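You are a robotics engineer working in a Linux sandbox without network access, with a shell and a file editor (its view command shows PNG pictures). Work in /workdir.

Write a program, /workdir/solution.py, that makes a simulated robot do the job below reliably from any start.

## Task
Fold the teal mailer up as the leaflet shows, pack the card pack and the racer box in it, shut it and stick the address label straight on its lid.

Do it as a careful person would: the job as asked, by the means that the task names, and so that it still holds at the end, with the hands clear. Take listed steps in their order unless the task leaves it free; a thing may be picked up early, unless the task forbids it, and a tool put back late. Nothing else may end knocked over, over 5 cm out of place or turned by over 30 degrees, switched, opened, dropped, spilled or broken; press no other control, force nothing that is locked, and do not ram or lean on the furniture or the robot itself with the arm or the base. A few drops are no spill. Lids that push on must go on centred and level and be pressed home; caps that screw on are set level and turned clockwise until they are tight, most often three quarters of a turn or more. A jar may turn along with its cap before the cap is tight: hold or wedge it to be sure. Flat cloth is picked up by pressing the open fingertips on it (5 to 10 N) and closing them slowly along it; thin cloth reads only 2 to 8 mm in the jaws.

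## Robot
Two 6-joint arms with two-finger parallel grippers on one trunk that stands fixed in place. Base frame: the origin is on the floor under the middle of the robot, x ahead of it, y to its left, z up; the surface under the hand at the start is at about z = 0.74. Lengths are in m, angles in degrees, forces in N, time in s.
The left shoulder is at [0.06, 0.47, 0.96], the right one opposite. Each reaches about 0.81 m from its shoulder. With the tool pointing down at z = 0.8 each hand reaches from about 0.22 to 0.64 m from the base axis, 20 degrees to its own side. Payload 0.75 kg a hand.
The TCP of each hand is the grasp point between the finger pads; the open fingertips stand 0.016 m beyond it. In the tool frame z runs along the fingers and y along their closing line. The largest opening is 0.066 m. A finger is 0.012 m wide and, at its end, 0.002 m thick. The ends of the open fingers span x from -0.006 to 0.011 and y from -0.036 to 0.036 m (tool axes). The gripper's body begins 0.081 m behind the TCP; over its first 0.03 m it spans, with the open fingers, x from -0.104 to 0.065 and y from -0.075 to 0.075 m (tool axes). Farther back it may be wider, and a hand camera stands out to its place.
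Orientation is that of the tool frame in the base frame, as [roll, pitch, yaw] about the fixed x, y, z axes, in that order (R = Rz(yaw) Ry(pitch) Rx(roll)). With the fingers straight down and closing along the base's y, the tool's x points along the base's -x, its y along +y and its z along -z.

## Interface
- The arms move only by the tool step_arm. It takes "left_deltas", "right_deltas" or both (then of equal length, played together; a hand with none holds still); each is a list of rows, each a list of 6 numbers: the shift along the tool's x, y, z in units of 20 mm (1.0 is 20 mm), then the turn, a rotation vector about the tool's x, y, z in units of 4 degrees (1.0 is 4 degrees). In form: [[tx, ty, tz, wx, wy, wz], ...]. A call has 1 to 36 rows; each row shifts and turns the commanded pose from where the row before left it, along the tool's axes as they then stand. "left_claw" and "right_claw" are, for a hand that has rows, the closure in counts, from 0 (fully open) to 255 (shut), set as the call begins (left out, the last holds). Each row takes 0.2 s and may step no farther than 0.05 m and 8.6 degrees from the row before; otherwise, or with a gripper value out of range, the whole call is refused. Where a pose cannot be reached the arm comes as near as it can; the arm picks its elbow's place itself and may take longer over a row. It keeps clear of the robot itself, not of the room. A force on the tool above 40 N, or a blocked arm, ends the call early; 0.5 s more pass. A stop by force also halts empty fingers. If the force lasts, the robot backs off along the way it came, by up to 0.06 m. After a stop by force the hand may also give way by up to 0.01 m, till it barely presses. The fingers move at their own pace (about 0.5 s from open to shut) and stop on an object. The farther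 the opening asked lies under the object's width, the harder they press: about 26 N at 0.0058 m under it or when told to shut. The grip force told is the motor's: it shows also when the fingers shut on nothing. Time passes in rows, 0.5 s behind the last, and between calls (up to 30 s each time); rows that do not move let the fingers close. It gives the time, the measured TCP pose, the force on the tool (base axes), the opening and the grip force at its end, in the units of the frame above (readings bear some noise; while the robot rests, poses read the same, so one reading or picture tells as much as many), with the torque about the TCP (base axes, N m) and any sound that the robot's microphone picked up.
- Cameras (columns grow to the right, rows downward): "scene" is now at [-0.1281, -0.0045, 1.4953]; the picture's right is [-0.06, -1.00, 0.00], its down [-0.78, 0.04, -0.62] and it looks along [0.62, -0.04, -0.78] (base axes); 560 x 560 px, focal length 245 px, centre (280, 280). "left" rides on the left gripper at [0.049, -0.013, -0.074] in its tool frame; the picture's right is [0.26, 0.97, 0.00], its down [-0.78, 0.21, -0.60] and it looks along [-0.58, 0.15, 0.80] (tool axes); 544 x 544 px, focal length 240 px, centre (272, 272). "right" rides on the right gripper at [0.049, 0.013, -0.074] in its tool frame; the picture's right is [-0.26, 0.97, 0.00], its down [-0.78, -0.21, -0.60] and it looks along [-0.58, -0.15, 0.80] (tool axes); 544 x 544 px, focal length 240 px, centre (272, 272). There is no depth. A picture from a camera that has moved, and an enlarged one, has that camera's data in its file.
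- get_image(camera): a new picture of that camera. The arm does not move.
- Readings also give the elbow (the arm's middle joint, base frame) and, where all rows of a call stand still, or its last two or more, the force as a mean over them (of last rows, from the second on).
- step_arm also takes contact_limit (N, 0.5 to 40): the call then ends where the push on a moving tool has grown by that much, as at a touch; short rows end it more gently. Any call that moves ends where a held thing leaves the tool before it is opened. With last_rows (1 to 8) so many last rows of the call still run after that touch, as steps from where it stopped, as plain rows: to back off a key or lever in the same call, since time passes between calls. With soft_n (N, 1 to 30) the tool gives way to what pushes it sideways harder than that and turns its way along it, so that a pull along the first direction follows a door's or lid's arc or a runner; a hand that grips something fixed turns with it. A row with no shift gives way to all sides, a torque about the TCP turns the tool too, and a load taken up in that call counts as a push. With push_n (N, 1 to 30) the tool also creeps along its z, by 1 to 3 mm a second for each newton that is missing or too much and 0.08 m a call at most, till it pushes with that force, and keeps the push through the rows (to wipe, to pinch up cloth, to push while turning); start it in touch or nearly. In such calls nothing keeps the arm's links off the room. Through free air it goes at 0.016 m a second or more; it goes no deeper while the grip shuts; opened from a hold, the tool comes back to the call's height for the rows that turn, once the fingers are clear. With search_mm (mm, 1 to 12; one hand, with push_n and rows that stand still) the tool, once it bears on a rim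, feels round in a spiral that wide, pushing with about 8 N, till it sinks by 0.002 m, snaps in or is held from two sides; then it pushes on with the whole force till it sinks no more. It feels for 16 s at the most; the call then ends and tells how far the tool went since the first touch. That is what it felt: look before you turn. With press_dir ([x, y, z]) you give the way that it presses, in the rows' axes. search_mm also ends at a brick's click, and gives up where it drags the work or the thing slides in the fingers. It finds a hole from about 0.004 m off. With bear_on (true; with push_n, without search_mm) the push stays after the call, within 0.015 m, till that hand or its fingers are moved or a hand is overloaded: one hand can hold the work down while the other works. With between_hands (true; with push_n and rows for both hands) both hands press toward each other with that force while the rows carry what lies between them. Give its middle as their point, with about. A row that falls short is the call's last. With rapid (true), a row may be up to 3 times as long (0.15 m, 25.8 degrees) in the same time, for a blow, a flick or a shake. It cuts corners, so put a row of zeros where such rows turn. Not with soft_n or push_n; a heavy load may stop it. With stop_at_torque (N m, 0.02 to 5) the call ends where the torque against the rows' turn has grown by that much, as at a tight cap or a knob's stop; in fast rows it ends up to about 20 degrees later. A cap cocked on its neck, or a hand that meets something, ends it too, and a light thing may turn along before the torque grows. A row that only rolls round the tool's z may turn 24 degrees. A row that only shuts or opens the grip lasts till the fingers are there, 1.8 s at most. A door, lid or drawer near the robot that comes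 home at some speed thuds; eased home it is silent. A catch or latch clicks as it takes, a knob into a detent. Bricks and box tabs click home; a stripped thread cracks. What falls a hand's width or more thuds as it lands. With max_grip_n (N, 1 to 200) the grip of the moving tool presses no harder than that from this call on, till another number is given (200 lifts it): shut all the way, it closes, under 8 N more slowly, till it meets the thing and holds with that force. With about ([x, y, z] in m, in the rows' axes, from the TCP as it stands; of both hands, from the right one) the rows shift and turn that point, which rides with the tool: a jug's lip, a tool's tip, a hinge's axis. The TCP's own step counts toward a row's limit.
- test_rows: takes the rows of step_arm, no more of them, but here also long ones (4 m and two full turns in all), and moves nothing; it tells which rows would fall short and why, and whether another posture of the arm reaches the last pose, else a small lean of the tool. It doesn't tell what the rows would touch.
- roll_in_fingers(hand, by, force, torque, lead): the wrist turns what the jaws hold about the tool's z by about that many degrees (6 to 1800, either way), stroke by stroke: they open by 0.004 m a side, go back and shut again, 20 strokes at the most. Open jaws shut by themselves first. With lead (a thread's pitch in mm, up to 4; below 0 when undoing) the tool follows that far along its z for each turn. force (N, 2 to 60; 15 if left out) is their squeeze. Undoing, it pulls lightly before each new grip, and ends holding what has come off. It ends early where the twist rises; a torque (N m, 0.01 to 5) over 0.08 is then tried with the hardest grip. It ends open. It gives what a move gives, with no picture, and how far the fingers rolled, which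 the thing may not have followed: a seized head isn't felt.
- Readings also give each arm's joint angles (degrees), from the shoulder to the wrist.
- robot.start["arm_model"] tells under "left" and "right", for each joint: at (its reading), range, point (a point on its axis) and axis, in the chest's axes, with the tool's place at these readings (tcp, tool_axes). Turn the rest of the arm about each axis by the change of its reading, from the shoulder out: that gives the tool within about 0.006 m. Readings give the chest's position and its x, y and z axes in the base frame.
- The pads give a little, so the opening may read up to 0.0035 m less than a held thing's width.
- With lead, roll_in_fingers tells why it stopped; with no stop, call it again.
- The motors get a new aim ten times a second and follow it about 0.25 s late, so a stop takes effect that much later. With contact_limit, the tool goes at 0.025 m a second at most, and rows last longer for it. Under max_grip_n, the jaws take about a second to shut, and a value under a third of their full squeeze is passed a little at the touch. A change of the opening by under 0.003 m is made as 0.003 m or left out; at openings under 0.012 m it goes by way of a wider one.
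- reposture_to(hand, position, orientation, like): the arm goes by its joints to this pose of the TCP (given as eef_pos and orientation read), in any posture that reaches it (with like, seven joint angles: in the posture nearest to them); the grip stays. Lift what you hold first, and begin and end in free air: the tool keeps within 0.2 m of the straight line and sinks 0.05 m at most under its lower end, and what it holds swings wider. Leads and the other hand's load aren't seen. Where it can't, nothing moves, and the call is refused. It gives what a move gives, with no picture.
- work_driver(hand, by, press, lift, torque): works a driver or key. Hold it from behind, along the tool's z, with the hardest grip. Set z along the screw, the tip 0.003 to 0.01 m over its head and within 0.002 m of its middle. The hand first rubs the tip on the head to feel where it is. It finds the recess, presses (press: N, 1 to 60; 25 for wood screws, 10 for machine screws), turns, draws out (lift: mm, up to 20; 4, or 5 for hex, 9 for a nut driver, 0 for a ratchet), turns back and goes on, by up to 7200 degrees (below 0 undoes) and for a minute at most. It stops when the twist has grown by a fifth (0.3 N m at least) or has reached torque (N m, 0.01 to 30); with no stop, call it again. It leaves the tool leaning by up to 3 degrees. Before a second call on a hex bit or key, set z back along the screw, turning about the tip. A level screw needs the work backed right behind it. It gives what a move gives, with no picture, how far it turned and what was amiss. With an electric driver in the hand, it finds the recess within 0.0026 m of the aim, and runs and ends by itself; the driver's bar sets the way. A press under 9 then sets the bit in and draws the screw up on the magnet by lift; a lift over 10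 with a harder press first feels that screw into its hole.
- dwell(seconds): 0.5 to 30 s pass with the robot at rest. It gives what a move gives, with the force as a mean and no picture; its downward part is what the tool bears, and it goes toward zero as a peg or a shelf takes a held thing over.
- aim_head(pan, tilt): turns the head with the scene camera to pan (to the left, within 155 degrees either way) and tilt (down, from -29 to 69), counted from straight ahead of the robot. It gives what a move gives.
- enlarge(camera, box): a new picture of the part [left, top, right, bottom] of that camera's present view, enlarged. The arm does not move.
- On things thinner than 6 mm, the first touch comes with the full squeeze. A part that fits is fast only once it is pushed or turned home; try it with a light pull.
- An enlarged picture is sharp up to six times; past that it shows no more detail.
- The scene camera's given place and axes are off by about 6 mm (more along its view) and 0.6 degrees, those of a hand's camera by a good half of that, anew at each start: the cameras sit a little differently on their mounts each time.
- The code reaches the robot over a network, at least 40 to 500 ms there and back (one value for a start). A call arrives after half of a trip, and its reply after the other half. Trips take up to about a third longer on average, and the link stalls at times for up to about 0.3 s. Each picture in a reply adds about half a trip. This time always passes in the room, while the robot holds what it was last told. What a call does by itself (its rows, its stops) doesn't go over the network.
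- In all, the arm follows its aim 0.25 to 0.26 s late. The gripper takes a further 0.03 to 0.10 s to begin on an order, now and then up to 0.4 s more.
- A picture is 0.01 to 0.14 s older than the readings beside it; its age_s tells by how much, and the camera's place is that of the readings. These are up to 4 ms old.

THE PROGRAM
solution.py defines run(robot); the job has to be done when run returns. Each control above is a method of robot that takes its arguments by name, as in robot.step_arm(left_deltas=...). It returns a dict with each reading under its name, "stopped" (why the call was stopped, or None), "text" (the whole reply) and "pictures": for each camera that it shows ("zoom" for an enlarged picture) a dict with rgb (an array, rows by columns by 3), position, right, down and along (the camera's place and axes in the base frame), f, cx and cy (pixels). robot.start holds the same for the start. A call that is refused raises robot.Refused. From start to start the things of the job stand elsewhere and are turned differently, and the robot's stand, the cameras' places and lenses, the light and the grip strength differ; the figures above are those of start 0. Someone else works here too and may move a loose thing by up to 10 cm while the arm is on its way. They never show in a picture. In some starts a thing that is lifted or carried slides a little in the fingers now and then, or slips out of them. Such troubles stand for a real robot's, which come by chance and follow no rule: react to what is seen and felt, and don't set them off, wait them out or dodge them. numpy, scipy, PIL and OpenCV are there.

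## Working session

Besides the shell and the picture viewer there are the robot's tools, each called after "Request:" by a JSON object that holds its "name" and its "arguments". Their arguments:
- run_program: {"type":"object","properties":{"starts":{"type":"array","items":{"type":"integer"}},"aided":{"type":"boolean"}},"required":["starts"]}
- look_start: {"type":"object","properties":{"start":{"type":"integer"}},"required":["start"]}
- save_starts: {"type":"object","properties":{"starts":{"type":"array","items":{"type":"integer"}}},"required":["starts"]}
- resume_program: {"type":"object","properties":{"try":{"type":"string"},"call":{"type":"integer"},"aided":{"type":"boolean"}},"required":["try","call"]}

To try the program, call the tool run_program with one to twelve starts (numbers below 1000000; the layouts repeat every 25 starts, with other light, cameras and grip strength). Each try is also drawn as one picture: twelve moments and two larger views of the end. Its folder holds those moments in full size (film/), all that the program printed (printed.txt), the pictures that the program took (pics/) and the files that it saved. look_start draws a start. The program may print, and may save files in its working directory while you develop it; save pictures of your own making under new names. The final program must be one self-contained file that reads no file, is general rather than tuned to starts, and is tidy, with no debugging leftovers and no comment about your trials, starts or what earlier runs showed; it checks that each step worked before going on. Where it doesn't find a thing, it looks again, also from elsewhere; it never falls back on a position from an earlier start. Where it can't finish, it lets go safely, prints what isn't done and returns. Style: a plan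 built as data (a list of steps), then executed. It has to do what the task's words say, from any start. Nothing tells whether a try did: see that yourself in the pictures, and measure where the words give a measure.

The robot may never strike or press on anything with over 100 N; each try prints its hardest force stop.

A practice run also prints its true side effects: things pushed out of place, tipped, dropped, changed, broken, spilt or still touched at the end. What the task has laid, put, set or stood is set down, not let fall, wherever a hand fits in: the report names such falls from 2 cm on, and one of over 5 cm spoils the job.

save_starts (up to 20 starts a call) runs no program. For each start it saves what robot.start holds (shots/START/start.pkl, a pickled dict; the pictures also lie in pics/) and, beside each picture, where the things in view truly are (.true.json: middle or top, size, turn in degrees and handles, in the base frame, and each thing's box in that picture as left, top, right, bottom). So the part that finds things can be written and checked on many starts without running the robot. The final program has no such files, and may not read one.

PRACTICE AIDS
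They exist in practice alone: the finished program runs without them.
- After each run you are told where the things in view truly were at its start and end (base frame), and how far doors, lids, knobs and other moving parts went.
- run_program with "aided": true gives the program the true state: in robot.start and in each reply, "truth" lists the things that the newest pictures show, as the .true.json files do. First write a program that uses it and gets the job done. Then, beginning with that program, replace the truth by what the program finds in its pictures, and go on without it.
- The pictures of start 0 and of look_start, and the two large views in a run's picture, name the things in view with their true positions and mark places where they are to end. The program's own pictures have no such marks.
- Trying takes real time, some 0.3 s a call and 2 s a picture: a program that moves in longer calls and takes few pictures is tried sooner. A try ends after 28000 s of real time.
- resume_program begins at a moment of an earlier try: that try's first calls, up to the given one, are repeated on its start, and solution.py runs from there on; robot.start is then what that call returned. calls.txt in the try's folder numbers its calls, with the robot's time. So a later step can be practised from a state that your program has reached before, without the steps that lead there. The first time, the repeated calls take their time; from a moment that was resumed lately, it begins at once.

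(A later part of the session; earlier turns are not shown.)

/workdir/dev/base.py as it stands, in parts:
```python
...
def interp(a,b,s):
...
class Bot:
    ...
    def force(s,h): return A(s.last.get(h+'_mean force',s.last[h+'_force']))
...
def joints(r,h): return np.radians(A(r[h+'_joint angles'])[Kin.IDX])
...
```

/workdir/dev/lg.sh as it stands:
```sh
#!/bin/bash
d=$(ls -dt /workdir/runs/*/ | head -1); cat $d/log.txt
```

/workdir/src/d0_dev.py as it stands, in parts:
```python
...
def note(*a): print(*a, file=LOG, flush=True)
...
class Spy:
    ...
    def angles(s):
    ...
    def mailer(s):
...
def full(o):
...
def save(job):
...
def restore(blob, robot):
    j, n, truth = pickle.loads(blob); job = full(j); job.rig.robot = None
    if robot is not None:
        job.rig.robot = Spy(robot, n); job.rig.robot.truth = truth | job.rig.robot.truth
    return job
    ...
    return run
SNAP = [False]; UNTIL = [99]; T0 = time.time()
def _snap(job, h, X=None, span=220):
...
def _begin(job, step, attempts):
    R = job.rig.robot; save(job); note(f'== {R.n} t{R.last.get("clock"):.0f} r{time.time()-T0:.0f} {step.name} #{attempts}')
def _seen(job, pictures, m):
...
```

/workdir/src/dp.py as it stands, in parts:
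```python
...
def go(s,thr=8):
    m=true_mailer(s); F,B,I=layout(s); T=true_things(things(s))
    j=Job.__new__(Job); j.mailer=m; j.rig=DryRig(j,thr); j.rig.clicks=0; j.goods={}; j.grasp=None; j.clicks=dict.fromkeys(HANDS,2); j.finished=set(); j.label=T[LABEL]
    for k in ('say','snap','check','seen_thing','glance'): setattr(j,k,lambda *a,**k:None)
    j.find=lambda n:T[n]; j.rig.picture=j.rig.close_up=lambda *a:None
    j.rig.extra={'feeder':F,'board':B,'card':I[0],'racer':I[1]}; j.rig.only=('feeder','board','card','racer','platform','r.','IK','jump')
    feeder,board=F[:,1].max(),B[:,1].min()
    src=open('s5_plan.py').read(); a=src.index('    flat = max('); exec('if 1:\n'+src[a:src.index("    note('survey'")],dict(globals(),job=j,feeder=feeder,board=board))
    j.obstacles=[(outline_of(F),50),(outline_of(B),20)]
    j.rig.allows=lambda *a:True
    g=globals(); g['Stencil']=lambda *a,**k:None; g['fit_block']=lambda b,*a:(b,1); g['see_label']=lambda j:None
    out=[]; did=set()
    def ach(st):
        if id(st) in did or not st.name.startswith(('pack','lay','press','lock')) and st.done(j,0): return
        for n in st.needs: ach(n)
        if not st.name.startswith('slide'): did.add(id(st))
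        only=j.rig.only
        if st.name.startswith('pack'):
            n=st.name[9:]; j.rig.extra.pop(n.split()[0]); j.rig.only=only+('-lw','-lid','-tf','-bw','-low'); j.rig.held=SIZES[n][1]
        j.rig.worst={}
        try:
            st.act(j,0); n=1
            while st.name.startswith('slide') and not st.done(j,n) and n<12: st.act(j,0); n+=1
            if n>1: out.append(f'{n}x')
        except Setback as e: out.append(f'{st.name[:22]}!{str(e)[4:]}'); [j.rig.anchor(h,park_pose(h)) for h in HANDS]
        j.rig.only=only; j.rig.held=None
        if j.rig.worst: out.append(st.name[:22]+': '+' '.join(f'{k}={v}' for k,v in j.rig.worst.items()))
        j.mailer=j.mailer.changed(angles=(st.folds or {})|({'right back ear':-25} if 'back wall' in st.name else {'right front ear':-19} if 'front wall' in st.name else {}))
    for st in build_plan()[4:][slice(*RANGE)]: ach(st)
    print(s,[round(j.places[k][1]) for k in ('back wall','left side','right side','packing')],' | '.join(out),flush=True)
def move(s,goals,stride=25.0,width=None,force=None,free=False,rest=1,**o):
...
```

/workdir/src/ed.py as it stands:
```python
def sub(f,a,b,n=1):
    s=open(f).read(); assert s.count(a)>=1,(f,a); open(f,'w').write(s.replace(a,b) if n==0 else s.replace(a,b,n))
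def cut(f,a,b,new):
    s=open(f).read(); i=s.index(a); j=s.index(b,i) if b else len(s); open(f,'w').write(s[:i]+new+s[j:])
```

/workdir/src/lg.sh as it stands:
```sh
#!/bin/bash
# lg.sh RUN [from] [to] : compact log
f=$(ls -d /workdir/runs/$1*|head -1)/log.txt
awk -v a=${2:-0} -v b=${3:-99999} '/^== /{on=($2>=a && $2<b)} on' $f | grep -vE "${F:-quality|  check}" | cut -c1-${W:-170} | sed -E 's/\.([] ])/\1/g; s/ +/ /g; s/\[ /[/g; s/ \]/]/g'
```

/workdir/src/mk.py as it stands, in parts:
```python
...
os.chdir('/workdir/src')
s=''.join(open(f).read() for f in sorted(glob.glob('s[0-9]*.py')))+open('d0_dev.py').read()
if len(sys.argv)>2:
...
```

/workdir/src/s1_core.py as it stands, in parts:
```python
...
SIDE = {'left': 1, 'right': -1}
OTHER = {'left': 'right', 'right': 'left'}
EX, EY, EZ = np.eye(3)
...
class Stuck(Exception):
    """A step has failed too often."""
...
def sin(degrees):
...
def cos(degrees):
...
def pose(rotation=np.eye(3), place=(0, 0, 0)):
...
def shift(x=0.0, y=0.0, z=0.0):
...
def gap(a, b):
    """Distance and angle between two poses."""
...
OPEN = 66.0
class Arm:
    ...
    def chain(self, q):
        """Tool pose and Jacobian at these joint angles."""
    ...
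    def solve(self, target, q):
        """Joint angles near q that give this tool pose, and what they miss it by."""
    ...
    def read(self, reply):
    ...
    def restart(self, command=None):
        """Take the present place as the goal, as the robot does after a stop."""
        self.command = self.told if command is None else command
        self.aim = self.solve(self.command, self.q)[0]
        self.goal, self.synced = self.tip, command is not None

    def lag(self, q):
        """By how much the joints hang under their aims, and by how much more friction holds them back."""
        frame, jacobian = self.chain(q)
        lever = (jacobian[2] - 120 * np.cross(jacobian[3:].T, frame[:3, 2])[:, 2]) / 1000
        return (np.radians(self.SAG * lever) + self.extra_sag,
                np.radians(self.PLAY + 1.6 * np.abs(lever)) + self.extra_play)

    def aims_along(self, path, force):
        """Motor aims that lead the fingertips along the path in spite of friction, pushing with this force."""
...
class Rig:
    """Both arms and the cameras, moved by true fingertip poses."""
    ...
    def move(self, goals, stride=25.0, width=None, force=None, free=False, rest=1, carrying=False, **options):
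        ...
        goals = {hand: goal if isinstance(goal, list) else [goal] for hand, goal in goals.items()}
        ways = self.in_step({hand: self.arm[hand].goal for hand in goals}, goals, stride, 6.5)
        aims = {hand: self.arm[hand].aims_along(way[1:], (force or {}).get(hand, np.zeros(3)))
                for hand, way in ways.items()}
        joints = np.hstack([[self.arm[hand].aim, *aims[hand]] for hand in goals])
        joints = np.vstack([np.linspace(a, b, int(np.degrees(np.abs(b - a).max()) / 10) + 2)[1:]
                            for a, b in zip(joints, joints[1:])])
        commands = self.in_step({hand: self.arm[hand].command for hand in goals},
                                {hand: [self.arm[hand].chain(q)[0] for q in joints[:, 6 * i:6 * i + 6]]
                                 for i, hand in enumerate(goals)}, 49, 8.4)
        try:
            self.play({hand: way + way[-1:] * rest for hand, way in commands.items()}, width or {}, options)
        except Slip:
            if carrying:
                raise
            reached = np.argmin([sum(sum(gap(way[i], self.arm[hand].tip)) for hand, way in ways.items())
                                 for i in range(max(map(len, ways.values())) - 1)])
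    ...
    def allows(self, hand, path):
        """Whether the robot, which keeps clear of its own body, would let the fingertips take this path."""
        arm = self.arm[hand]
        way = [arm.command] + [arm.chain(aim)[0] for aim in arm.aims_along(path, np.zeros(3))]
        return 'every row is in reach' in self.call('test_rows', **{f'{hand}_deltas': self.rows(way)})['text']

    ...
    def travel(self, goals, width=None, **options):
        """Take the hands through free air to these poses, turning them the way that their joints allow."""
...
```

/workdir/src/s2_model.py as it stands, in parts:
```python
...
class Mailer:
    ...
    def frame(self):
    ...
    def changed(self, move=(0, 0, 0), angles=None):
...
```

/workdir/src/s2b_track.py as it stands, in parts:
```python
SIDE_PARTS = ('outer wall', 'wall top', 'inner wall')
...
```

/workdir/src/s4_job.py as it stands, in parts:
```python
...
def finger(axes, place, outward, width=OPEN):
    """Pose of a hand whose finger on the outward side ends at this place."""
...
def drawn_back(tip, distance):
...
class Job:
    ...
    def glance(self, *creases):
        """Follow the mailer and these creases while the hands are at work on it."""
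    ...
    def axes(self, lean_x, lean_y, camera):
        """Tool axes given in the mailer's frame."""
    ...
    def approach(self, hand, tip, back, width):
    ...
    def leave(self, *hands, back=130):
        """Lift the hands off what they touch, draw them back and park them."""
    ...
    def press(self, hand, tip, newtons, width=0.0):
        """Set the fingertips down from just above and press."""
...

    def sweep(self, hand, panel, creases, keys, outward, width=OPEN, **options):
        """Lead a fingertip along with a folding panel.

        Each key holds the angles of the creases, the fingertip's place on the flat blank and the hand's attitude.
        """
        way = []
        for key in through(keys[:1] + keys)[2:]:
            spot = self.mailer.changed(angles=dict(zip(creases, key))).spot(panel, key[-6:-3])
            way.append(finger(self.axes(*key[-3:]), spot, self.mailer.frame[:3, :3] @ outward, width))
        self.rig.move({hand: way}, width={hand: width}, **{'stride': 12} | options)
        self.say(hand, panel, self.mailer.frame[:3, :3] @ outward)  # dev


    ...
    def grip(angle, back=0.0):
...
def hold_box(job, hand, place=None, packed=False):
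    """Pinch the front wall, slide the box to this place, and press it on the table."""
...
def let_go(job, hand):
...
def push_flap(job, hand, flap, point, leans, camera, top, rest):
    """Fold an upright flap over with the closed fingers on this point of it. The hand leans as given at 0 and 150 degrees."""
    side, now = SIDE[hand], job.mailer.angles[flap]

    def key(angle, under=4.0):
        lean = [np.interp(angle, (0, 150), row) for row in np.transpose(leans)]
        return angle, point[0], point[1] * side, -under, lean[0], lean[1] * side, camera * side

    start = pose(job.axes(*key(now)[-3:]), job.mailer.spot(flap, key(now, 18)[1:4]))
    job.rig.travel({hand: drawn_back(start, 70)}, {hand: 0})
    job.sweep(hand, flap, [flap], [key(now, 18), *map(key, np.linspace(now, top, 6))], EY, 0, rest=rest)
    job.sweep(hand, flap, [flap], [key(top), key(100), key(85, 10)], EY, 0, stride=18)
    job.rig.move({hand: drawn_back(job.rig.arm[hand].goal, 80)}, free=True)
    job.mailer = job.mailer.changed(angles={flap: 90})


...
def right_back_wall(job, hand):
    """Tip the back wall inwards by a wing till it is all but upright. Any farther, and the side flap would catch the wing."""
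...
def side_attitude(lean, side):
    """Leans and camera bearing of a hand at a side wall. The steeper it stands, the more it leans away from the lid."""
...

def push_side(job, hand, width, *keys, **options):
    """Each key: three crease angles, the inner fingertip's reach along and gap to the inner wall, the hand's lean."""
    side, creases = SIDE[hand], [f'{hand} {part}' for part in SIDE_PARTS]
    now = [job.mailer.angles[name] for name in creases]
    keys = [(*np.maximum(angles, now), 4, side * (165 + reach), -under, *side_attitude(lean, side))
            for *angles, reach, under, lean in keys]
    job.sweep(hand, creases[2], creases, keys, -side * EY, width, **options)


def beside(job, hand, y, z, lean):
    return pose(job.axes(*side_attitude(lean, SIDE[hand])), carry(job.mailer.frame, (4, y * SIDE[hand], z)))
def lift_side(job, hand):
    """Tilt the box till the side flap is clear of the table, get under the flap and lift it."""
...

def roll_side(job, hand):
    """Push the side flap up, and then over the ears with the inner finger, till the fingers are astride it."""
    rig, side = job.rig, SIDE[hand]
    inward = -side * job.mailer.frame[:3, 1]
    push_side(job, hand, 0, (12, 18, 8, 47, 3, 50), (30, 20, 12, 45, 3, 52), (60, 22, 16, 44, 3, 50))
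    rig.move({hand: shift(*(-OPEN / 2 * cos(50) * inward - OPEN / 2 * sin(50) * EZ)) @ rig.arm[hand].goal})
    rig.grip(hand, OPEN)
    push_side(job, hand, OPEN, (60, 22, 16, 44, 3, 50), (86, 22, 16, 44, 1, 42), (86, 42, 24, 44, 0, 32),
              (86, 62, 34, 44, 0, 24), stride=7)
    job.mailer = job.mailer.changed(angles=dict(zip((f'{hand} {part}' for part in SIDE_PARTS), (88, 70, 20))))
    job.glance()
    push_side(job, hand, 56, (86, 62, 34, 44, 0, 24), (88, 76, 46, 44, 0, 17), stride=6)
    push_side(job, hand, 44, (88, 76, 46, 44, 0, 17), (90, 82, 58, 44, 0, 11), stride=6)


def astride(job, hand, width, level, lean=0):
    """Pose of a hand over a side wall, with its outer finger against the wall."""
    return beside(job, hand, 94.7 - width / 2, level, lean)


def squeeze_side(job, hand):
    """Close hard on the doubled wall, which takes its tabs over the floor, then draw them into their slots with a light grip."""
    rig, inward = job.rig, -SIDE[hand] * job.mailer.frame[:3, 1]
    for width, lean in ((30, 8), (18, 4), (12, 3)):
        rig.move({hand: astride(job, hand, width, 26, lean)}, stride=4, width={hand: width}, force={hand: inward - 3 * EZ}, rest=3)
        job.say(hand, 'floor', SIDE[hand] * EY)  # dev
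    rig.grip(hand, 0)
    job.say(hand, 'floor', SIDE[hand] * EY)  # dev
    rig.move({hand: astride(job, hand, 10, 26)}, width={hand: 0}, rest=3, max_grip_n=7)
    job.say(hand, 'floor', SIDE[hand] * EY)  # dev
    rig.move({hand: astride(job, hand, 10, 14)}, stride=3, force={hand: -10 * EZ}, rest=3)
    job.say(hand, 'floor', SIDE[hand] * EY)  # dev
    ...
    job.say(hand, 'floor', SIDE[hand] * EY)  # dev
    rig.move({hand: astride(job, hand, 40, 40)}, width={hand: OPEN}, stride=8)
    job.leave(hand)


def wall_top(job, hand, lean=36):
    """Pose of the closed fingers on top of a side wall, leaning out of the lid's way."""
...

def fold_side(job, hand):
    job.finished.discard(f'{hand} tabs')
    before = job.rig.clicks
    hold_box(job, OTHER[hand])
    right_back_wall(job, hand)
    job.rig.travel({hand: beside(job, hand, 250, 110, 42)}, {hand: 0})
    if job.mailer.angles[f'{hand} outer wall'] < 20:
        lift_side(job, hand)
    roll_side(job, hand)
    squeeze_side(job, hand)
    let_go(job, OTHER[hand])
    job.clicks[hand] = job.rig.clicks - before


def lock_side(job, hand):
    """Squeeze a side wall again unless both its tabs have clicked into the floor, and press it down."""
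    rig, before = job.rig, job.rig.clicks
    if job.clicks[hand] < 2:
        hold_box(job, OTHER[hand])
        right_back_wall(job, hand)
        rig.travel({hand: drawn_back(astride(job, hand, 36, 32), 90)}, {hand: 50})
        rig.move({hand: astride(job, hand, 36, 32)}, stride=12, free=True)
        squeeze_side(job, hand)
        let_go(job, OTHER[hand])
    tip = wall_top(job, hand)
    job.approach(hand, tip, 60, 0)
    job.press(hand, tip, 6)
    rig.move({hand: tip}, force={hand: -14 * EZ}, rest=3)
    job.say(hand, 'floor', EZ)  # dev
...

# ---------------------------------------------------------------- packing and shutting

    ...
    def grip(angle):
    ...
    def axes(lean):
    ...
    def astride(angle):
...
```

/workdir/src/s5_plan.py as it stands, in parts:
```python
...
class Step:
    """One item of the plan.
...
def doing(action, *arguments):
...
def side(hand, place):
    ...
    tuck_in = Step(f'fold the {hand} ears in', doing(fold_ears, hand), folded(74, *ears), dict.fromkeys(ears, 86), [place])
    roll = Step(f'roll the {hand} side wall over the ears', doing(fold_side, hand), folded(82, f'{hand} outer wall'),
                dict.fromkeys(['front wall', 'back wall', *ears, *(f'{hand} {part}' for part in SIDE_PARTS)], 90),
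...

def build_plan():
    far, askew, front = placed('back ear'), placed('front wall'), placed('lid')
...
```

```bash
cd /workdir/src; export OMP_NUM_THREADS=1; python3 - <<'E'
from ed import *
f='s1_core.py'
sub(f,'''        """Take the present place as the goal, as the robot does after a stop."""
        self.command = self.told if command is None else command
        self.aim = self.solve(self.command, self.q)[0]
''','''        """Take the present place as the goal. After a stop the robot does so too, and makes up for the arm's weight."""
        self.command = self.told if command is None else command
        self.bias = self.lag(self.q)[0] * (command is None)
        self.aim = self.solve(self.command, self.q)[0] + self.bias
''')
sub(f,"{hand: [self.arm[hand].chain(q)[0] for q in joints[:, 6 * i:6 * i + 6]]","{hand: [self.arm[hand].command_for(aim) for aim in joints[:, 6 * i:6 * i + 6]]")
sub(f,"[arm.chain(aim)[0] for aim in arm.aims_along(path, np.zeros(3))]","list(map(arm.command_for, arm.aims_along(path, np.zeros(3))))")
sub(f,"    def lag(self, q):","""    def command_for(self, aim):
        return self.chain(aim - self.bias)[0]

    def lag(self, q):""")
f='s4_job.py'
cut(f,"def push_side","def beside",'''def push_side(job, hand, width, *keys, **options):
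    """Each key: three crease angles, the inner fingertip's reach along and gap to the inner wall, the hand's lean."""
    side, creases = SIDE[hand], [f'{hand} {part}' for part in SIDE_PARTS]
    keys = [(*angles, 4, side * (165 + reach), -under, *side_attitude(lean, side)) for *angles, reach, under, lean in keys]
    job.sweep(hand, creases[2], creases, keys, -side * EY, width, **options)


''')
cut(f,"def roll_side","def astride",'''def roll_side(job, hand):
    """Push the lifted side flap up, and then over the ears with the inner finger."""
    rig, inward = job.rig, -SIDE[hand] * job.mailer.frame[:3, 1]
    push_side(job, hand, 0, (12, 18, 8, 47, 3, 50), (30, 20, 12, 45, 3, 52), (60, 22, 16, 44, 3, 50))
    rig.move({hand: shift(*(-OPEN / 2 * cos(50) * inward - OPEN / 2 * sin(50) * EZ)) @ rig.arm[hand].goal})
    rig.grip(hand, OPEN)
    push_side(job, hand, OPEN, (60, 22, 16, 44, 3, 50), (86, 22, 16, 44, 1, 42), (86, 42, 24, 44, 0, 32),
              (86, 62, 34, 44, 0, 24), stride=7)


def catch_side(job, hand):
    """Stand up a side flap that has sprung open. It is pushed by its outer wall, as its other creases are weak by now."""
    side, wall = SIDE[hand], f'{hand} outer wall'
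    now = job.mailer.angles[wall]

    def push(width, *keys):
        keys = [(angle, 4, 142 * side, -2, *side_attitude(lean, side)) for angle, lean in keys]
        job.sweep(hand, wall, [wall], keys, side * EY, width, stride=8, back=70)

    if now < 40:
        push(0, (max(now - 8, 7), 55), (88, 50), (40, 60))
        job.rig.move({hand: drawn_back(job.rig.arm[hand].goal, 60)})
    now = np.clip(now, 48, 80) - 8
    push(OPEN, (now, np.interp(now, (40, 88), (65, 35))), (88, 35))


''')
sub(f,'''    def sweep(self, hand, panel, creases, keys, outward, width=OPEN, **options):
        """Lead a fingertip along with a folding panel.
''','''    def sweep(self, hand, panel, creases, keys, outward, width=OPEN, back=0, **options):
        """Lead a fingertip along with a folding panel, coming from this far back.
''')
sub(f,'''        self.rig.move({hand: way}, width={hand: width}, **{'stride': 12} | options)''','''        if back:
            self.rig.travel({hand: drawn_back(way[0], back)}, {hand: width})
        self.rig.move({hand: way}, width={hand: width}, **{'stride': 12} | options)''')
cut(f,"    start = pose(job.axes(*key(now)[-3:])","    job.sweep(hand, flap, [flap], [key(top)","""    job.sweep(hand, flap, [flap], [key(now, 18), *map(key, np.linspace(now, top, 6))], EY, 0, back=70, rest=rest)
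""")
sub(f,'''    rig, inward = job.rig, -SIDE[hand] * job.mailer.frame[:3, 1]
    for width, lean in ((30, 8), (18, 4), (12, 3)):
        rig.move({hand: astride(job, hand, width, 26, lean)}''','''    job.mailer = job.mailer.changed(angles=dict(zip((f'{hand} {part}' for part in SIDE_PARTS), (88, 70, 20))))
    job.glance()
    rig, inward = job.rig, -SIDE[hand] * job.mailer.frame[:3, 1]
    push_side(job, hand, 56, (86, 62, 34, 44, 0, 24), (88, 76, 46, 44, 0, 17), stride=6)
    push_side(job, hand, 44, (88, 76, 46, 44, 0, 17), (90, 82, 58, 44, 0, 11), stride=6)
    for width, lean in ((30, 8), (18, 4), (12, 3)):
        rig.move({hand: astride(job, hand, width, 24, lean)}''')
cut(f,"def fold_side","# ---------------------------------------------------------------- packing",'''def fold_side(job, hand):
    rig, outer = job.rig, job.mailer.angles[f'{hand} outer wall']
    before = rig.clicks - job.clicks[hand] * (outer > 82)
    job.clicks[hand] = 0
    hold_box(job, OTHER[hand])
    right_back_wall(job, hand)
    if outer < 20 and sum(job.mailer.angles[f'{hand} {part}'] for part in SIDE_PARTS) < 60:
        rig.travel({hand: beside(job, hand, 250, 110, 42)}, {hand: 0})
        lift_side(job, hand)
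        roll_side(job, hand)
    else:
        catch_side(job, hand)
    squeeze_side(job, hand)
    let_go(job, OTHER[hand])
    job.clicks[hand] = rig.clicks - before


def press_side(job, hand):
    tip = wall_top(job, hand)
    job.approach(hand, tip, 60, 0)
    job.press(hand, tip, 6)
    job.rig.move({hand: tip}, force={hand: -14 * EZ}, rest=3)
    job.say(hand, 'floor', EZ)  # dev
    job.leave(hand, back=60)
    job.finished.add(f'{hand} side')


''')
f='s5_plan.py'
cut(f,"    roll = Step(f'roll","def build_plan",'''    roll = Step(f'roll the {hand} side wall over the ears till its tabs click', doing(fold_side, hand),
                lambda job, attempts: job.mailer.angles[f'{hand} outer wall'] > 82 and (job.clicks[hand] >= 2 or attempts >= 4),
                dict.fromkeys(['front wall', 'back wall', *ears, *(f'{hand} {part}' for part in SIDE_PARTS)], 90),
                [tuck_in, place], 6)
    return Step(f'press the {hand} side wall home', doing(press_side, hand),
                lambda job, attempts: f'{hand} side' in job.finished and job.mailer.angles[f'{hand} outer wall'] > 82, needs=[roll])


''')
sub('d0_dev.py',"    j, n, truth = pickle.loads(blob); job = full(j); job.rig.robot = None","    j, n, truth = pickle.loads(blob); job = full(j); job.rig.robot = None\n    for a in job.rig.arm.values(): a.__dict__.setdefault('bias', np.zeros(6))")
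E
cat > /tmp/t.py <<'E'
exec(open('dp.py').read().split("if __name__")[0])
def roll_side(j,h):
    for a in (14,48,84): j.mailer.angles[f'{h} outer wall']=a; catch_side(j,h)
RANGE=(0,5)
for s in (6,12,13,20): go(s)
E
python3 /tmp/t.py;  python3 mk.py "SNAP[0]=True" 077_start13 324
```

```text
6 [-60, -80, -50, -10] 3x | 2x | 2x | roll the left side wal: l.rail-card=4 l.rail-board=3
12 [-100, -100, 44, -10] 2x | 2x | fold the front wall: l.cube-board=5 | roll the left side wal: l.rail-racer=0 l.rail-board=0
13 [-1, -21, 109, 4] fold the front wall: l.cube-board=6 | roll the left side wal: l.rail-card=0 l.rail-board=0
20 [0, 0, 140, 20] 2x
resume 077_start13 call 324
built
```

```bash
cd /workdir/src; export OMP_NUM_THREADS=1; python3 - <<'E'
from ed import *
f='s4_job.py'
cut(f,"    def push(width, *keys):","def astride",'''    def push(width, *keys):
        keys = [(angle, 4, reach * side, -under, *side_attitude(lean, side)) for angle, reach, under, lean in keys]
        job.sweep(hand, wall, [wall], keys, side * EY, width, stride=8, back=70)

    if now < 40:
        push(0, (7, 175, 7, 40), (12, 144, 8, 40), (50, 144, 2, 48), (88, 144, 2, 48), (40, 144, 2, 48))
        job.rig.move({hand: drawn_back(job.rig.arm[hand].goal, 60)})
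    now = np.clip(now, 48, 80) - 8
    push(OPEN, (now, 142, 2, np.interp(now, (40, 88), (56, 35))), (88, 142, 2, 35))


''')
E
python3 /tmp/t.py;  python3 mk.py "SNAP[0]=True" 077_start13 324
```

```text
6 [-60, -80, -50, -10] 3x | 2x | 2x
12 [-100, -100, 44, -10] 2x | 2x | fold the front wall: l.cube-board=5 | roll the left side wal: l.rail-racer=0
13 [-1, -21, 109, 4] fold the front wall: l.cube-board=6 | roll the left side wal: l.rail-card=2
20 [0, 0, 140, 20] 2x
resume 077_start13 call 324
built
```

Request:
{"name": "resume_program", "arguments": {"try": "077_start13", "call": 324, "aided": true}}

```text
start 13: the program ran to its end; ended at 3665 s after 1876 calls; force stops 3, the hardest at 46 N; side effects: none; picture: runs/080_start13/film.png
truly, at the start (base frame, m): teal mailer middle [0.348, 0.0, 0.741], turned -90.0 degrees; card pack middle [0.345, 0.323, 0.758], turned -6.0 degrees; teal mailer inside top [0.352, 0.0, 0.743], turned -90.0 degrees; racer box middle [0.365, 0.452, 0.76], turned -13.0 degrees; address label middle [0.278, -0.348, 0.815], turned -99.0 degrees; teal mailer right outer wall middle [0.347, -0.126, 0.741], turned to -0.0 degrees (shut 90.0, open 0.0); teal mailer left inner wall middle [0.348, 0.197, 0.741], turned to 0.0 degrees (shut 90.0, open 0.0); teal mailer right wall top middle [0.347, -0.162, 0.741], turned to 0.0 degrees (shut 90.0, open 0.0); teal mailer right front ear middle [0.26, -0.115, 0.741], turned to -0.0 degrees (shut 90.0, open 0.0); teal mailer left wall top middle [0.348, 0.162, 0.741], turned to 0.0 degrees (shut 90.0, open 0.0); teal mailer right back ear middle [0.435, -0.115, 0.741], turned to 0.0 degrees (shut 90.0, open 0.0); teal mailer right inner wall middle [0.347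, -0.197, 0.741], turned to 0.0 degrees (shut 90.0, open 0.0); teal mailer left outer wall middle [0.348, 0.126, 0.741], turned to -0.0 degrees (shut 90.0, open 0.0); teal mailer front wall middle [0.259, 0.0, 0.741], turned to 0.0 degrees (shut 90.0, open 0.0); teal mailer back wall middle [0.437, 0.0, 0.741], turned to -0.0 degrees (shut 90.0, open 0.0); teal mailer left back ear middle [0.436, 0.115, 0.741], turned to 0.0 degrees (shut 90.0, open 0.0)
truly, at the end (base frame, m): teal mailer middle [0.437, 0.007, 0.741], turned -103.0 degrees; card pack middle [0.331, 0.384, 0.758], turned -5.0 degrees; teal mailer inside top [0.441, 0.006, 0.743], turned -103.0 degrees; racer box middle [0.365, 0.452, 0.76], turned -13.0 degrees; address label middle [0.278, -0.348, 0.815], turned -99.0 degrees; label feeder middle [0.319, -0.355, 0.777], turned -99.0 degrees; order board middle [0.356, 0.392, 0.744], turned -9.0 degrees; teal mailer right lid wing middle [0.469, -0.109, 0.862], turned to 0.0 degrees (shut 90.0, open 0.0); teal mailer right wall top middle [0.417, -0.081, 0.807], turned to 82.0 degrees (shut 90.0, open 0.0); teal mailer left lid wing middle [0.516, 0.097, 0.862], turned to 0.0 degrees (shut 90.0, open 0.0); teal mailer left wall top middle [0.457, 0.095, 0.807], turned to 83.3 degrees (shut 90.0, open 0.0); teal mailer left front ear middle [0.427, 0.102, 0.773], turned to 89.5 degrees (shut 90.0, open 0.0); teal mailer right outer wall middle [0.416, -0.084, 0.774], turned to 89.6 degrees (shut 90.0, open 0.0); teal mailer left outer wall middle [0.458, 0.098, 0.774], turned to 89.6 degrees (shut 90.0, open 0.0); teal mailer right inner wall middle [0.418, -0.077, 0.775], turned to 97.3 degrees (shut 90.0, open 0.0); teal mailer left inner wall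 middle [0.457, 0.091, 0.775], turned to 96.0 degrees (shut 90.0, open 0.0)
truly, parts that move: teal mailer right outer wall turns from 90 (shut) to 0 (open) degrees: -0 at the start, -0 to 90.4 on the way, 89.6 at the end; teal mailer left inner wall turns from 90 (shut) to 0 (open) degrees: 0 at the start, 0 to 111.6 on the way, 96 at the end; teal mailer right wall top turns from 90 (shut) to 0 (open) degrees: 0 at the start, 0 to 99.6 on the way, 82 at the end; teal mailer right front ear turns from 90 (shut) to 0 (open) degrees: -0 at the start, -19.4 to 142.5 on the way, 89.5 at the end; teal mailer left wall top turns from 90 (shut) to 0 (open) degrees: 0 at the start, 0 to 99.1 on the way, 83.3 at the end; teal mailer right back ear turns from 90 (shut) to 0 (open) degrees: 0 at the start, -20.8 to 154.2 on the way, 89.5 at the end; teal mailer right inner wall turns from 90 (shut) to 0 (open) degrees: 0 at the start, -0.2 to 100.1 on the way, 97.3 at the end; teal mailer left outer wall turns from 90 (shut) to 0 (open) degrees: -0 at the start, -0 to 90.4 on the way, 89.6 at the end
roll the right side wall over the ears till its tabs click: a move was stopped: stopped in row 5 (right hand): the force on the tool passed its limit at 40 N (the readings are from after the stop); the commanded pose is now the measured one
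roll the right side wall over the ears till its tabs click: a move was stopped: stopped in row 11 (right hand): the force on the tool passed its limit at 46 N (the readings are from after the stop); the commanded pose is now the measured one
roll the right side wall over the ears till its tabs click: a move was stopped: stopped in row 12 (right hand): the force on the tool passed its limit at 40 N (the readings are from after the stop); the commanded pose is now the measured one
pack the card pack: the mailer has been moved
pack the card pack: the mailer has been moved
pack the card pack: the mailer has been moved
pack the card pack: the mailer has been moved
pack the card pack: the mailer has been moved
pack the card pack: the mailer has been moved
pack the card pack: the mailer has been moved
pack the card pack: the mailer has been moved
pack the card pack: the mailer has been moved
pack the card pack: the mailer has been moved
pack the card pack: the mailer has been moved
pack the card pack: the mailer has been moved
pack the card pack: the mailer has been moved
pack the card pack: the mailer has been moved
pack the card pack: the mailer has been moved
pack the card pack: the mailer has been moved
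pack the card pack: the mailer has been moved
pack the card pack: the mailer has been moved
pack the card pack: the mailer has been moved
pack the card pack: the mailer has been moved
pack the card pack: the mailer has been moved
pack the card pack: the mailer has been moved
pack the card pack: the mailer has been moved
pack the card pack: the mailer has been moved
```

```bash
cd /workdir; F="quality|check|trouble|jump" src/lg.sh 080 324 460| sed -E 's/ r[fb]e=-[0-9]+//g; s/ l[fb]e=(89|90)//g' | cut -c1-125 | awk '/right side/{exit} 1'; F="quality|check|trouble|jump|say" src/lg.sh 080 400 | sed -E 's/ l[fb]e=(89|90)\??//g' | cut -c1-150 | awk '/pack the card/{n++} n<3'
```

```text
== 324 t602 r0 roll the left side wall over the ears till its tabs click #0.0
 glance 332 [385 -14 -0] [-3 1 -0] fw=90 bw=80 lfe=83 lbe=85/82 liw=5/1
 glance 336 [385 -14 -0] [-3 2 -0] fw=90 bw=90 lfe=83 lbe=85/82 liw=5?
 say 341 fw=86 row=4 bw=89 lbe=82 at [389 -17 0] tip [-0 220.6 19.5] F [-7 4 5] w 0.0
 say 344 liw=7 fw=90 lwt=8 low=16 bw=89 lbe=82 lfe=81 at [389 -22 -1] tip [-3 211.3 41.2] F [-6 2 5] w 0.0
 say 346 liw=7 fw=90 lwt=8 low=65 lbe=86 lfe=88 bw=86 at [389 -22 -1] tip [-2.5 207.5 -2.4] F [-3 3 -2] w 0.0
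 say 350 lwt=72 liw=12 low=90 fw=90 bw=86 at [389 -22 -1] tip [1.5 198.3 -2] F [-3 6 6] w 65.7
 glance 351 [387 -22 -1] [-2 0 -0] fw=90 bw=90/86 lfe=83/90 lbe=85/90 low=88 lwt=70/73 liw=20/12
 say 353 lwt=98 liw=13 low=90 fw=90 bw=86 at [389 -22 -1] tip [-0.3 208.3 -1.4] F [-4 6 4] w 55.9
STOP 354 stopped in row 5 (left hand): the held thing left the tool; the commanded pose is now the measured one
 say 356 liw=38 low=90 lwt=99 fw=90 bw=86 at [389 -22 -1] tip [1.5 208.2 -0.4] F [0 -2 5] w 44.1
 say 358 liw=58 low=90 lwt=99 fw=90 bw=86 at [390 -23 -1] tip [0.2 96.6 17.2] F [-4 9 6] w 30.4
 say 360 liw=82 low=89 lwt=85 fw=90 bw=86 at [389 -22 -1] tip [0.7 95.6 20.1] F [-3 8 5] w 20.5
 say 362 liw=101 low=90 lwt=72 fw=91 bw=86 at [390 -23 -1] tip [0 96.3 21.1] F [1 0 -5] w 14.1
 say 364 liw=112 low=90 lwt=68 fw=91 bw=86 at [391 -24 -1] tip [1.4 95.6 22.2] F [4 -4 -5] w 8.4
 say 366 liw=108 low=90 lwt=72 fw=91 bw=86 at [390 -23 -1] tip [0.8 96.1 23.5] F [-5 10 3] w 8.7
NOTE 367 heard : click, click
 say 368 low=90 liw=100 lwt=81 fw=90 bw=88 at [389 -22 0] tip [-0.8 96.5 6] F [-3 4 15] w 9.1
 say 370 liw=99 low=90 lwt=81 fw=90 bw=88 at [390 -23 -1] tip [0.4 99.8 18] F [-0 1 -6] w 26.2
look 382 [396 -11 -2] [-2 2 0] low=89 lwt=90/81 liw=90/99
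== 382 t690 r125 press the left side wall home #0.0
 say 390 lwt=81 low=90 liw=99 bw=88 fw=90 at [398 -13 -2] tip [-3.2 91.3 69.3] F [-6 6 23] w 0.0
look 395 [396 -11 -2] [-2 2 0] low=89 lwt=90/82 liw=90/98
== 412 t737 r169 fold the right ears in #0.0
look 437 [380 107 -0] [-2 1 -0] low=89 lwt=90/82 liw=90/98 rfe=80 rbe=86
== 437 t793 r246 roll the right side wall over the ears till its tabs click #0.0
 glance 445 [380 107 -1] [-3 1 0] bw=90 low=89 lwt=90/82 liw=90/98 rfe=80 rbe=86
 glance 459 [381 108 -1] [-2 2 0] bw=90 low=89 lwt=90/82 liw=90/98 rfe=80/90 rbe=86/90 row=88 rwt=70/63 riw=20/13
STOP 479 stopped in row 5 (right hand): the force on the tool passed its limit at 40 N (the readings are from after the
SETBACK a move was stopped: stopped in row 5 (right hand): the force on the tool passed its limit at 40 N (the readings are from after the stop); the 
look 489 [379 95 -1] [-3 1 -0] low=89 lwt=90/82 liw=90/98 rfe=91/84 rbe=89/86 row=36/52 rwt=58/51 riw=23/45
== 489 t870 r364 slide the mailer into place for the right side #0.0
look 508 [384 110 1] [-3 1 1] low=89 lwt=90/82 liw=90/98 rfe=89/85 rbe=87 row=37? rwt=55? riw=25?
== 508 t903 r398 roll the right side wall over the ears till its tabs click #1.0
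 glance 517 [385 110 0] [-3 2 0] bw=90 low=89 lwt=90/82 liw=90/98 rfe=89/85 rbe=87 row=37? rwt=55? riw=25?
STOP 519 stopped in row 11 (right hand): the force on the tool passed its limit at 46 N (the readings are from after th
SETBACK a move was stopped: stopped in row 11 (right hand): the force on the tool passed its limit at 46 N (the readings are from after the stop); the
look 529 [385 110 1] [-3 2 1] low=89 lwt=90/82 liw=90/98 rfe=89/85 rbe=87 row=36 rwt=59/45 riw=22/36
== 529 t940 r439 roll the right side wall over the ears till its tabs click #2.0
 glance 538 [390 110 -0] [-2 2 -0] bw=90 low=89 lwt=90/82 liw=90/98 rfe=89/85 rbe=87 row=36? rwt=59? riw=22?
STOP 540 stopped in row 12 (right hand): the force on the tool passed its limit at 40 N (the readings are from after th
SETBACK a move was stopped: stopped in row 12 (right hand): the force on the tool passed its limit at 40 N (the readings are from after the stop); the
look 550 [388 110 0] [-4 1 0] low=89 lwt=90/82 liw=90/98 rfe=90/85 rbe=88 row=37 rwt=61/45 riw=19/36
== 550 t978 r484 roll the right side wall over the ears till its tabs click #3.0
 glance 559 [399 110 0] [-3 1 0] bw=91 low=89 lwt=90/82 liw=90/98 rfe=90/85 rbe=88 row=37? rwt=61? riw=19?
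 glance 567 [398 111 0] [-3 2 0] bw=91 low=89 lwt=90/82 liw=90/98 rfe=90 rbe=88 row=88/79 rwt=70/57 riw=20/45
STOP 576 stopped in row 4 (right hand): the held thing left the tool; the commanded pose is now the measured one
NOTE 576 heard : click, click
look 598 [402 107 1] [-3 1 -0] low=89 lwt=90/82 liw=90/98 row=89 rwt=90/82 riw=90/98
== 598 t1058 r613 press the right side wall home #0.0
look 612 [402 108 1] [-3 1 0] low=89 lwt=90/82 liw=90/98 row=89 rwt=90/82 riw=90/98
== 612 t1077 r630 slide the mailer into place for the packing #0.0
look 631 [411 24 1] [-3 2 0] low=89 lwt=90/82 liw=90/98 row=89? rwt=90/82 riw=90/98
== 631 t1110 r666 slide the mailer into place for the packing #1.0
look 650 [396 19 0] [-3 2 0] low=89 lwt=90/82 liw=90/98 row=89? rwt=90/82 riw=90/98
== 650 t1142 r698 pack the card pack #0.0
 thing 653 card [342 325 749] 85 err [-0.6 0.2 0] 0.3
 thing 659 card [342 325 749] 84 err [-0.6 0 0] -0.2 0.99 [0.21 0.45]
 thing 664 card [342 325 749] 84 err [-0.9 0 0] -0.2 0.99 [0.27 0.06]
SETBACK the mailer has been moved
look 687 [430 18 4] [-2 1 -0] low=89 lwt=90/82 liw=90/98 row=89 rwt=90/82 riw=90/98
 thing 690 card [342 324 749] 84 err [-0.5 0.4 0] 0.4
== 690 t1201 r764 slide the mailer into place for the packing #0.0
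look 709 [395 16 -2] [-3 2 0] low=89 lwt=90/82 liw=90/98 row=89 rwt=90/82 riw=90/98
== 709 t1235 r802 pack the card pack #0.25
 thing 712 card [342 324 749] 84 err [-0.7 0.5 0] -0.3
 thing 718 card [342 324 749] 84 err [-0.3 0.3 0] -0.6 0.98 [0.54 0.34]
 thing 723 card [342 324 749] 84 err [-0.5 0.2 0] -0.8 0.99 [0.28 0.22]
SETBACK the mailer has been moved
look 746 [434 19 -4] [-3 1 1] low=89 lwt=90/82 liw=90/98 row=89 rwt=90/82 riw=90/98
 thing 749 card [342 327 749] 85 err [0.2 0.5 0] 0.4
== 749 t1294 r872 slide the mailer into place for the packing #0.0
look 768 [401 21 -0] [-3 2 1] low=89 lwt=90/82 liw=90/98 row=89 rwt=90/82 riw=90/98
== 768 t1328 r909 slide the mailer into place for the packing #1.0
look 787 [393 14 -1] [-3 1 0] low=89 lwt=90/82 liw=90/97 row=89? rwt=90/82 riw=90/98
```

```bash
cd /workdir; F="quality|check" src/lg.sh 080 437 489| sed -E 's/ l(fe|be|ow|wt|iw)=[0-9]+//g' | cut -c1-125 | tail -n +3; F="quality|check|look|glance" src/lg.sh 080 508 598| sed -E 's/ l(fe|be|ow|wt|iw)=[0-9]+//g' | cut -c1-125 | grep -v SETB; F="quality" src/lg.sh 080 650 690 | cut -c1-140; python3 src/pv.py 080 3 400 474 476 486 669 672 685
```

```text
 jump 447 teal mailer [-1 -5 20] 0 tilt 7
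 say 449 fw=90 bw=89 at [385 108 0] tip [5.5 -219.6 25.8] F [-5 -9 5] w 0.0
 jump 450 teal mailer [-2 -2 -18] -1 tilt 0
 say 452 riw=10 fw=90 rwt=11 row=20 rbe=86 rfe=80 at [383 106 -1] tip [3.8 -197.8 47.8] F [-5 -5 4] w 0.0
 say 454 riw=7 fw=89 rwt=8 row=69 rbe=88 at [383 106 -1] tip [4.1 -210.6 1.2] F [-7 -7 3] w 0.0
 say 458 rwt=63 riw=13 row=90 rbe=90 fw=90 rfe=90 at [383 106 -1] tip [7.6 -212.3 -1.6] F [-5 -10 3] w 65.7
 glance 459 [381 108 -1] [-2 2 0] bw=90/82/98 rfe=80/90 rbe=86/90 row=88 rwt=70/63 riw=20/13
 say 461 rwt=92 riw=11 row=90 rbe=90 rfe=90 fw=90 at [383 106 -1] tip [9.2 -209.5 -3] F [-5 -10 4] w 55.9
 say 463 rwt=100 riw=19 row=90 rbe=90 rfe=90 fw=90 at [385 108 0] tip [8.8 -202.5 -3.1] F [-5 -12 6] w 44.1
 say 465 riw=51 row=90 rwt=99 rbe=90 rfe=90 fw=90 at [385 108 1] tip [4.2 -93.1 29.1] F [-5 -13 5] w 30.0
 say 467 riw=64 row=89 rwt=98 rbe=89 rfe=90 fw=90 at [385 109 1] tip [4.6 -93.7 30.3] F [-3 -11 3] w 20.9
 say 469 riw=74 row=89 rwt=90 rbe=89 rfe=90 fw=90 at [384 108 0] tip [5.2 -93.7 30.9] F [8 16 -5] w 19.0
 say 471 riw=77 row=89 rwt=88 rbe=89 rfe=90 fw=90 at [384 108 0] tip [5.1 -93.6 31] F [7 14 -5] w 18.2
 say 473 riw=79 row=89 rwt=86 rbe=89 rfe=90 fw=90 at [384 107 -1] tip [4.5 -93.8 33.6] F [-6 -15 2] w 18.6
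 say 475 riw=80 row=89 rbe=89 rwt=86 rfe=90 fw=90 at [383 106 -1] tip [6.1 -93 18.7] F [-2 -4 14] w 22.0
 say 477 riw=75 row=89 rwt=86 rbe=89 rfe=89 fw=90 at [383 106 -1] tip [3.7 -94.2 24.9] F [0 1 -7] w 26.2
STOP 479 stopped in row 5 (right hand): the force on the tool passed its limit at 40 N (the readings are from after the
trouble {'right': (array([69., 52., 62., -40., 62., 87]), (np.float64(232.3206875812269), np.float64(3.2165825724043424)))}
SETBACK a move was stopped: stopped in row 5 (right hand): the force on the tool passed its limit at 40 N (the readings are f
 jump 480 teal mailer [1 -12 23] 0 tilt 15
 jump 484 teal mailer [3 6 -24] 3 tilt 0
look 489 [379 95 -1] [-3 1 -0]/82/98 rfe=91/84 rbe=89/86 row=36/52 rwt=58/51 riw=23/45
== 508 t903 r398 roll the right side wall over the ears till its tabs click #1.0
STOP 519 stopped in row 11 (right hand): the force on the tool passed its limit at 46 N (the readings are from after th
trouble {'right': (array([39., 41., 102., 71., 30., -26]), (np.float64(44.339082642303204), np.float64(8.203462576891145)))}
== 529 t940 r439 roll the right side wall over the ears till its tabs click #2.0
STOP 540 stopped in row 12 (right hand): the force on the tool passed its limit at 40 N (the readings are from after th
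trouble {'right': (array([39., 42., 101., 72., 30., -27]), (np.float64(45.54597952290596), np.float64(8.177183639470002)))}
== 550 t978 r484 roll the right side wall over the ears till its tabs click #3.0
 say 562 rwt=45 row=50 riw=36 fw=90 rbe=86 rfe=86 at [402 109 0] tip [-1.2 -137.5 -15.2] F [1 2 4] w 0.0
 say 566 riw=45 rwt=57 row=78 rbe=88 rfe=89 fw=90 at [401 109 0] tip [4.1 -135.2 1.8] F [-8 -12 3] w 66.1
 say 569 riw=76 rwt=49 row=82 rbe=89 rfe=89 fw=89 at [401 109 0] tip [4.5 -221.9 -2.9] F [-5 -10 7] w 56.2
 say 571 riw=66 row=88 rwt=80 rbe=89 rfe=89 fw=88 bw=89 at [401 109 0] tip [2.7 -215.6 -2.9] F [-6 -11 3] w 44.8
 say 573 riw=72 row=89 rfe=89 rbe=89 rwt=89 fw=88 at [402 109 0] tip [-3.1 -93.5 10.3] F [-5 -12 4] w 30.0
 say 575 riw=92 row=89 rfe=90 rbe=90 rwt=78 fw=90 at [402 110 1] tip [-4.1 -93.1 14.7] F [-5 -11 5] w 19.0
STOP 576 stopped in row 4 (right hand): the held thing left the tool; the commanded pose is now the measured one
NOTE 576 heard : click, click
trouble {'right': (array([65., 54., 66., -41., 50., 85]), (np.float64(21.70373754504902), np.float64(1.8001900767207835)))}
 say 578 row=90 riw=99 rfe=90 rwt=80 rbe=90 fw=89 at [401 110 0] tip [-3.3 -94.4 14.4] F [1 3 -6] w 11.8
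 say 580 row=90 riw=99 rfe=90 rwt=81 rbe=90 fw=89 at [402 110 0] tip [-3.8 -92.8 15.3] F [3 6 -2] w 8.4
 say 582 row=90 riw=99 rfe=90 rwt=81 rbe=90 fw=90 at [404 109 1] tip [-4.2 -92.5 21.6] F [-7 -14 3] w 8.7
 say 584 row=90 riw=99 rfe=90 rbe=90 rwt=81 fw=88 at [401 109 0] tip [-3.1 -93.4 6.2] F [-7 -10 19] w 9.1
 say 586 riw=98 row=90 rfe=90 rbe=90 rwt=82 fw=89 at [402 111 1] tip [-0.1 -99.9 15.8] F [1 1 -7] w 26.2
== 650 t1142 r698 pack the card pack #0.0
 thing 653 card [342 325 749] 85 err [-0.6 0.2 0] 0.3
 thing 659 card [342 325 749] 84 err [-0.6 0 0] -0.2 0.99 [0.21 0.45]
 thing 664 card [342 325 749] 84 err [-0.9 0 0] -0.2 0.99 [0.27 0.06]
 say 667 lfe=90 low=90 lwt=82 liw=98 lbe=90 rwt=82 fw=90 at [399 17 0] tip [-88.2 308.7 15.3] F [0 0 4] w 55.1
 jump 668 card pack [1 -1 30] 0 tilt 0
 jump 669 card pack [53 -101 6] -83 tilt 1
 jump 670 card pack [20 -219 56] 1 tilt 5
 check 7.2 0.4 116 -29
 jump 672 teal mailer [26 2 0] 3 tilt 0
 jump 672 card pack [27 9 9] 2 tilt 10
 jump 673 card pack [-103 315 -21] 80 tilt 1
 jump 674 card pack [3 -6 -74] -1 tilt 1
 say 679 lfe=90 low=90 lwt=82 liw=98 lbe=90 rwt=82 fw=90 at [432 17 4] tip [-42.2 305.9 15.8] F [-1 1 4] w 55.1
SETBACK the mailer has been moved
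look 687 [430 18 4] [-2 1 -0] low=89 lwt=90/82 liw=90/98 row=89 rwt=90/82 riw=90/98
 thing 690 card [342 324 749] 84 err [-0.5 0.4 0] 0.4
666 561
```

View /workdir/v/a.png

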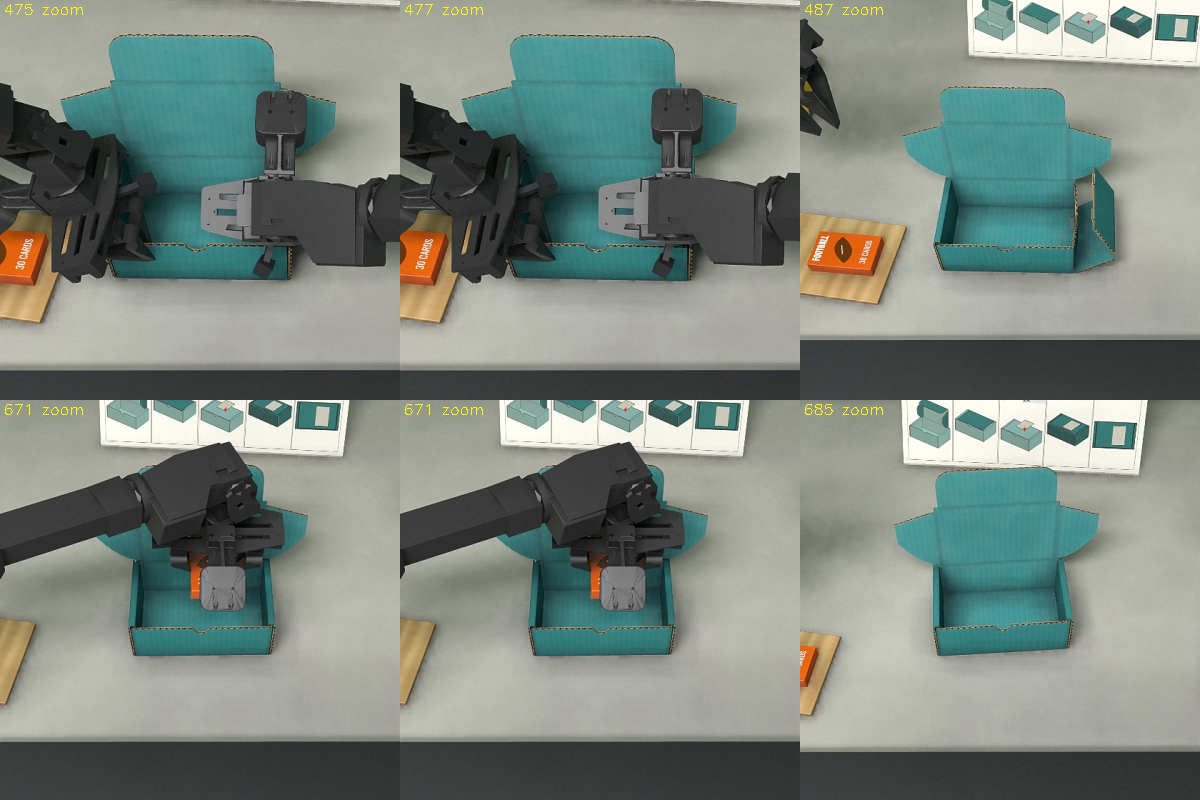

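```bash
cd /workdir/src; export OMP_NUM_THREADS=1; python3 - <<'E'
from ed import *
f='s4_job.py'
cut(f,"    if now < 40:\n        push(0,","    now = np.clip(now, 48, 80)",'''    if now < 28:
        push(0, (10, 175, 7, 40), (15, 144, 7, 40), (50, 144, 2, 48), (88, 144, 2, 48), (40, 144, 2, 48))
        job.rig.move({hand: drawn_back(job.rig.arm[hand].goal, 60)})
''')
sub(f,"astride(job, hand, width, 24, lean)","astride(job, hand, width, 16, lean)")
sub(f,"rig.move({hand: astride(job, hand, 10, 26)}, width={hand: 0}, rest=3, max_grip_n=7)","rig.move({hand: astride(job, hand, 10, 22)}, width={hand: 0}, rest=3, max_grip_n=7)")
sub(f,"astride(job, hand, 10, 14)","astride(job, hand, 10, 16)")
sub(f,"""    rig.move({hand: astride(job, hand, 40, 40)}, width={hand: OPEN}, stride=8)
    job.leave(hand)
""","""    rig.move({hand: [astride(job, hand, 50, 32, 10), astride(job, hand, 44, 52, 26), astride(job, hand, 10, 75, 42)]},
             width={hand: OPEN}, stride=8)
    job.leave(hand, back=80)
""")
sub('d0_dev.py',"    R = job.rig.robot; save(job); note(f'== ","    R = job.rig.robot; COUNT[step.name] = COUNT.get(step.name, 0) + 1\n    if COUNT[step.name] > (MOST[0] if 'slide' not in step.name else 12): raise Stuck('dev limit')\n    save(job); note(f'== ")
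sub('d0_dev.py',"SNAP = [False];","COUNT = {}; MOST = [5]; SNAP = [False];")
E
cat > /tmp/e.py <<'E'
MOST[0]=1
_move=Rig.move
def move(s,goals,*a,**k):
    _move(s,goals,*a,**k)
    for h in goals:
        A=s.arm[h]; note('  mv',s.robot.n,h[0],A.goal[:3,3].round(),'err',(A.tip-A.goal)[:3,3].round(),round(gap(A.tip,A.goal)[1],1),'q',np.degrees(A.q).round(),'aim-q',np.degrees(A.aim-A.q).round(1),A.force.round(),A.synced)
Rig.move=move
E
python3 mk.py /tmp/e.py 080 650
```

```text
resume 080_start13 call 650
built
```

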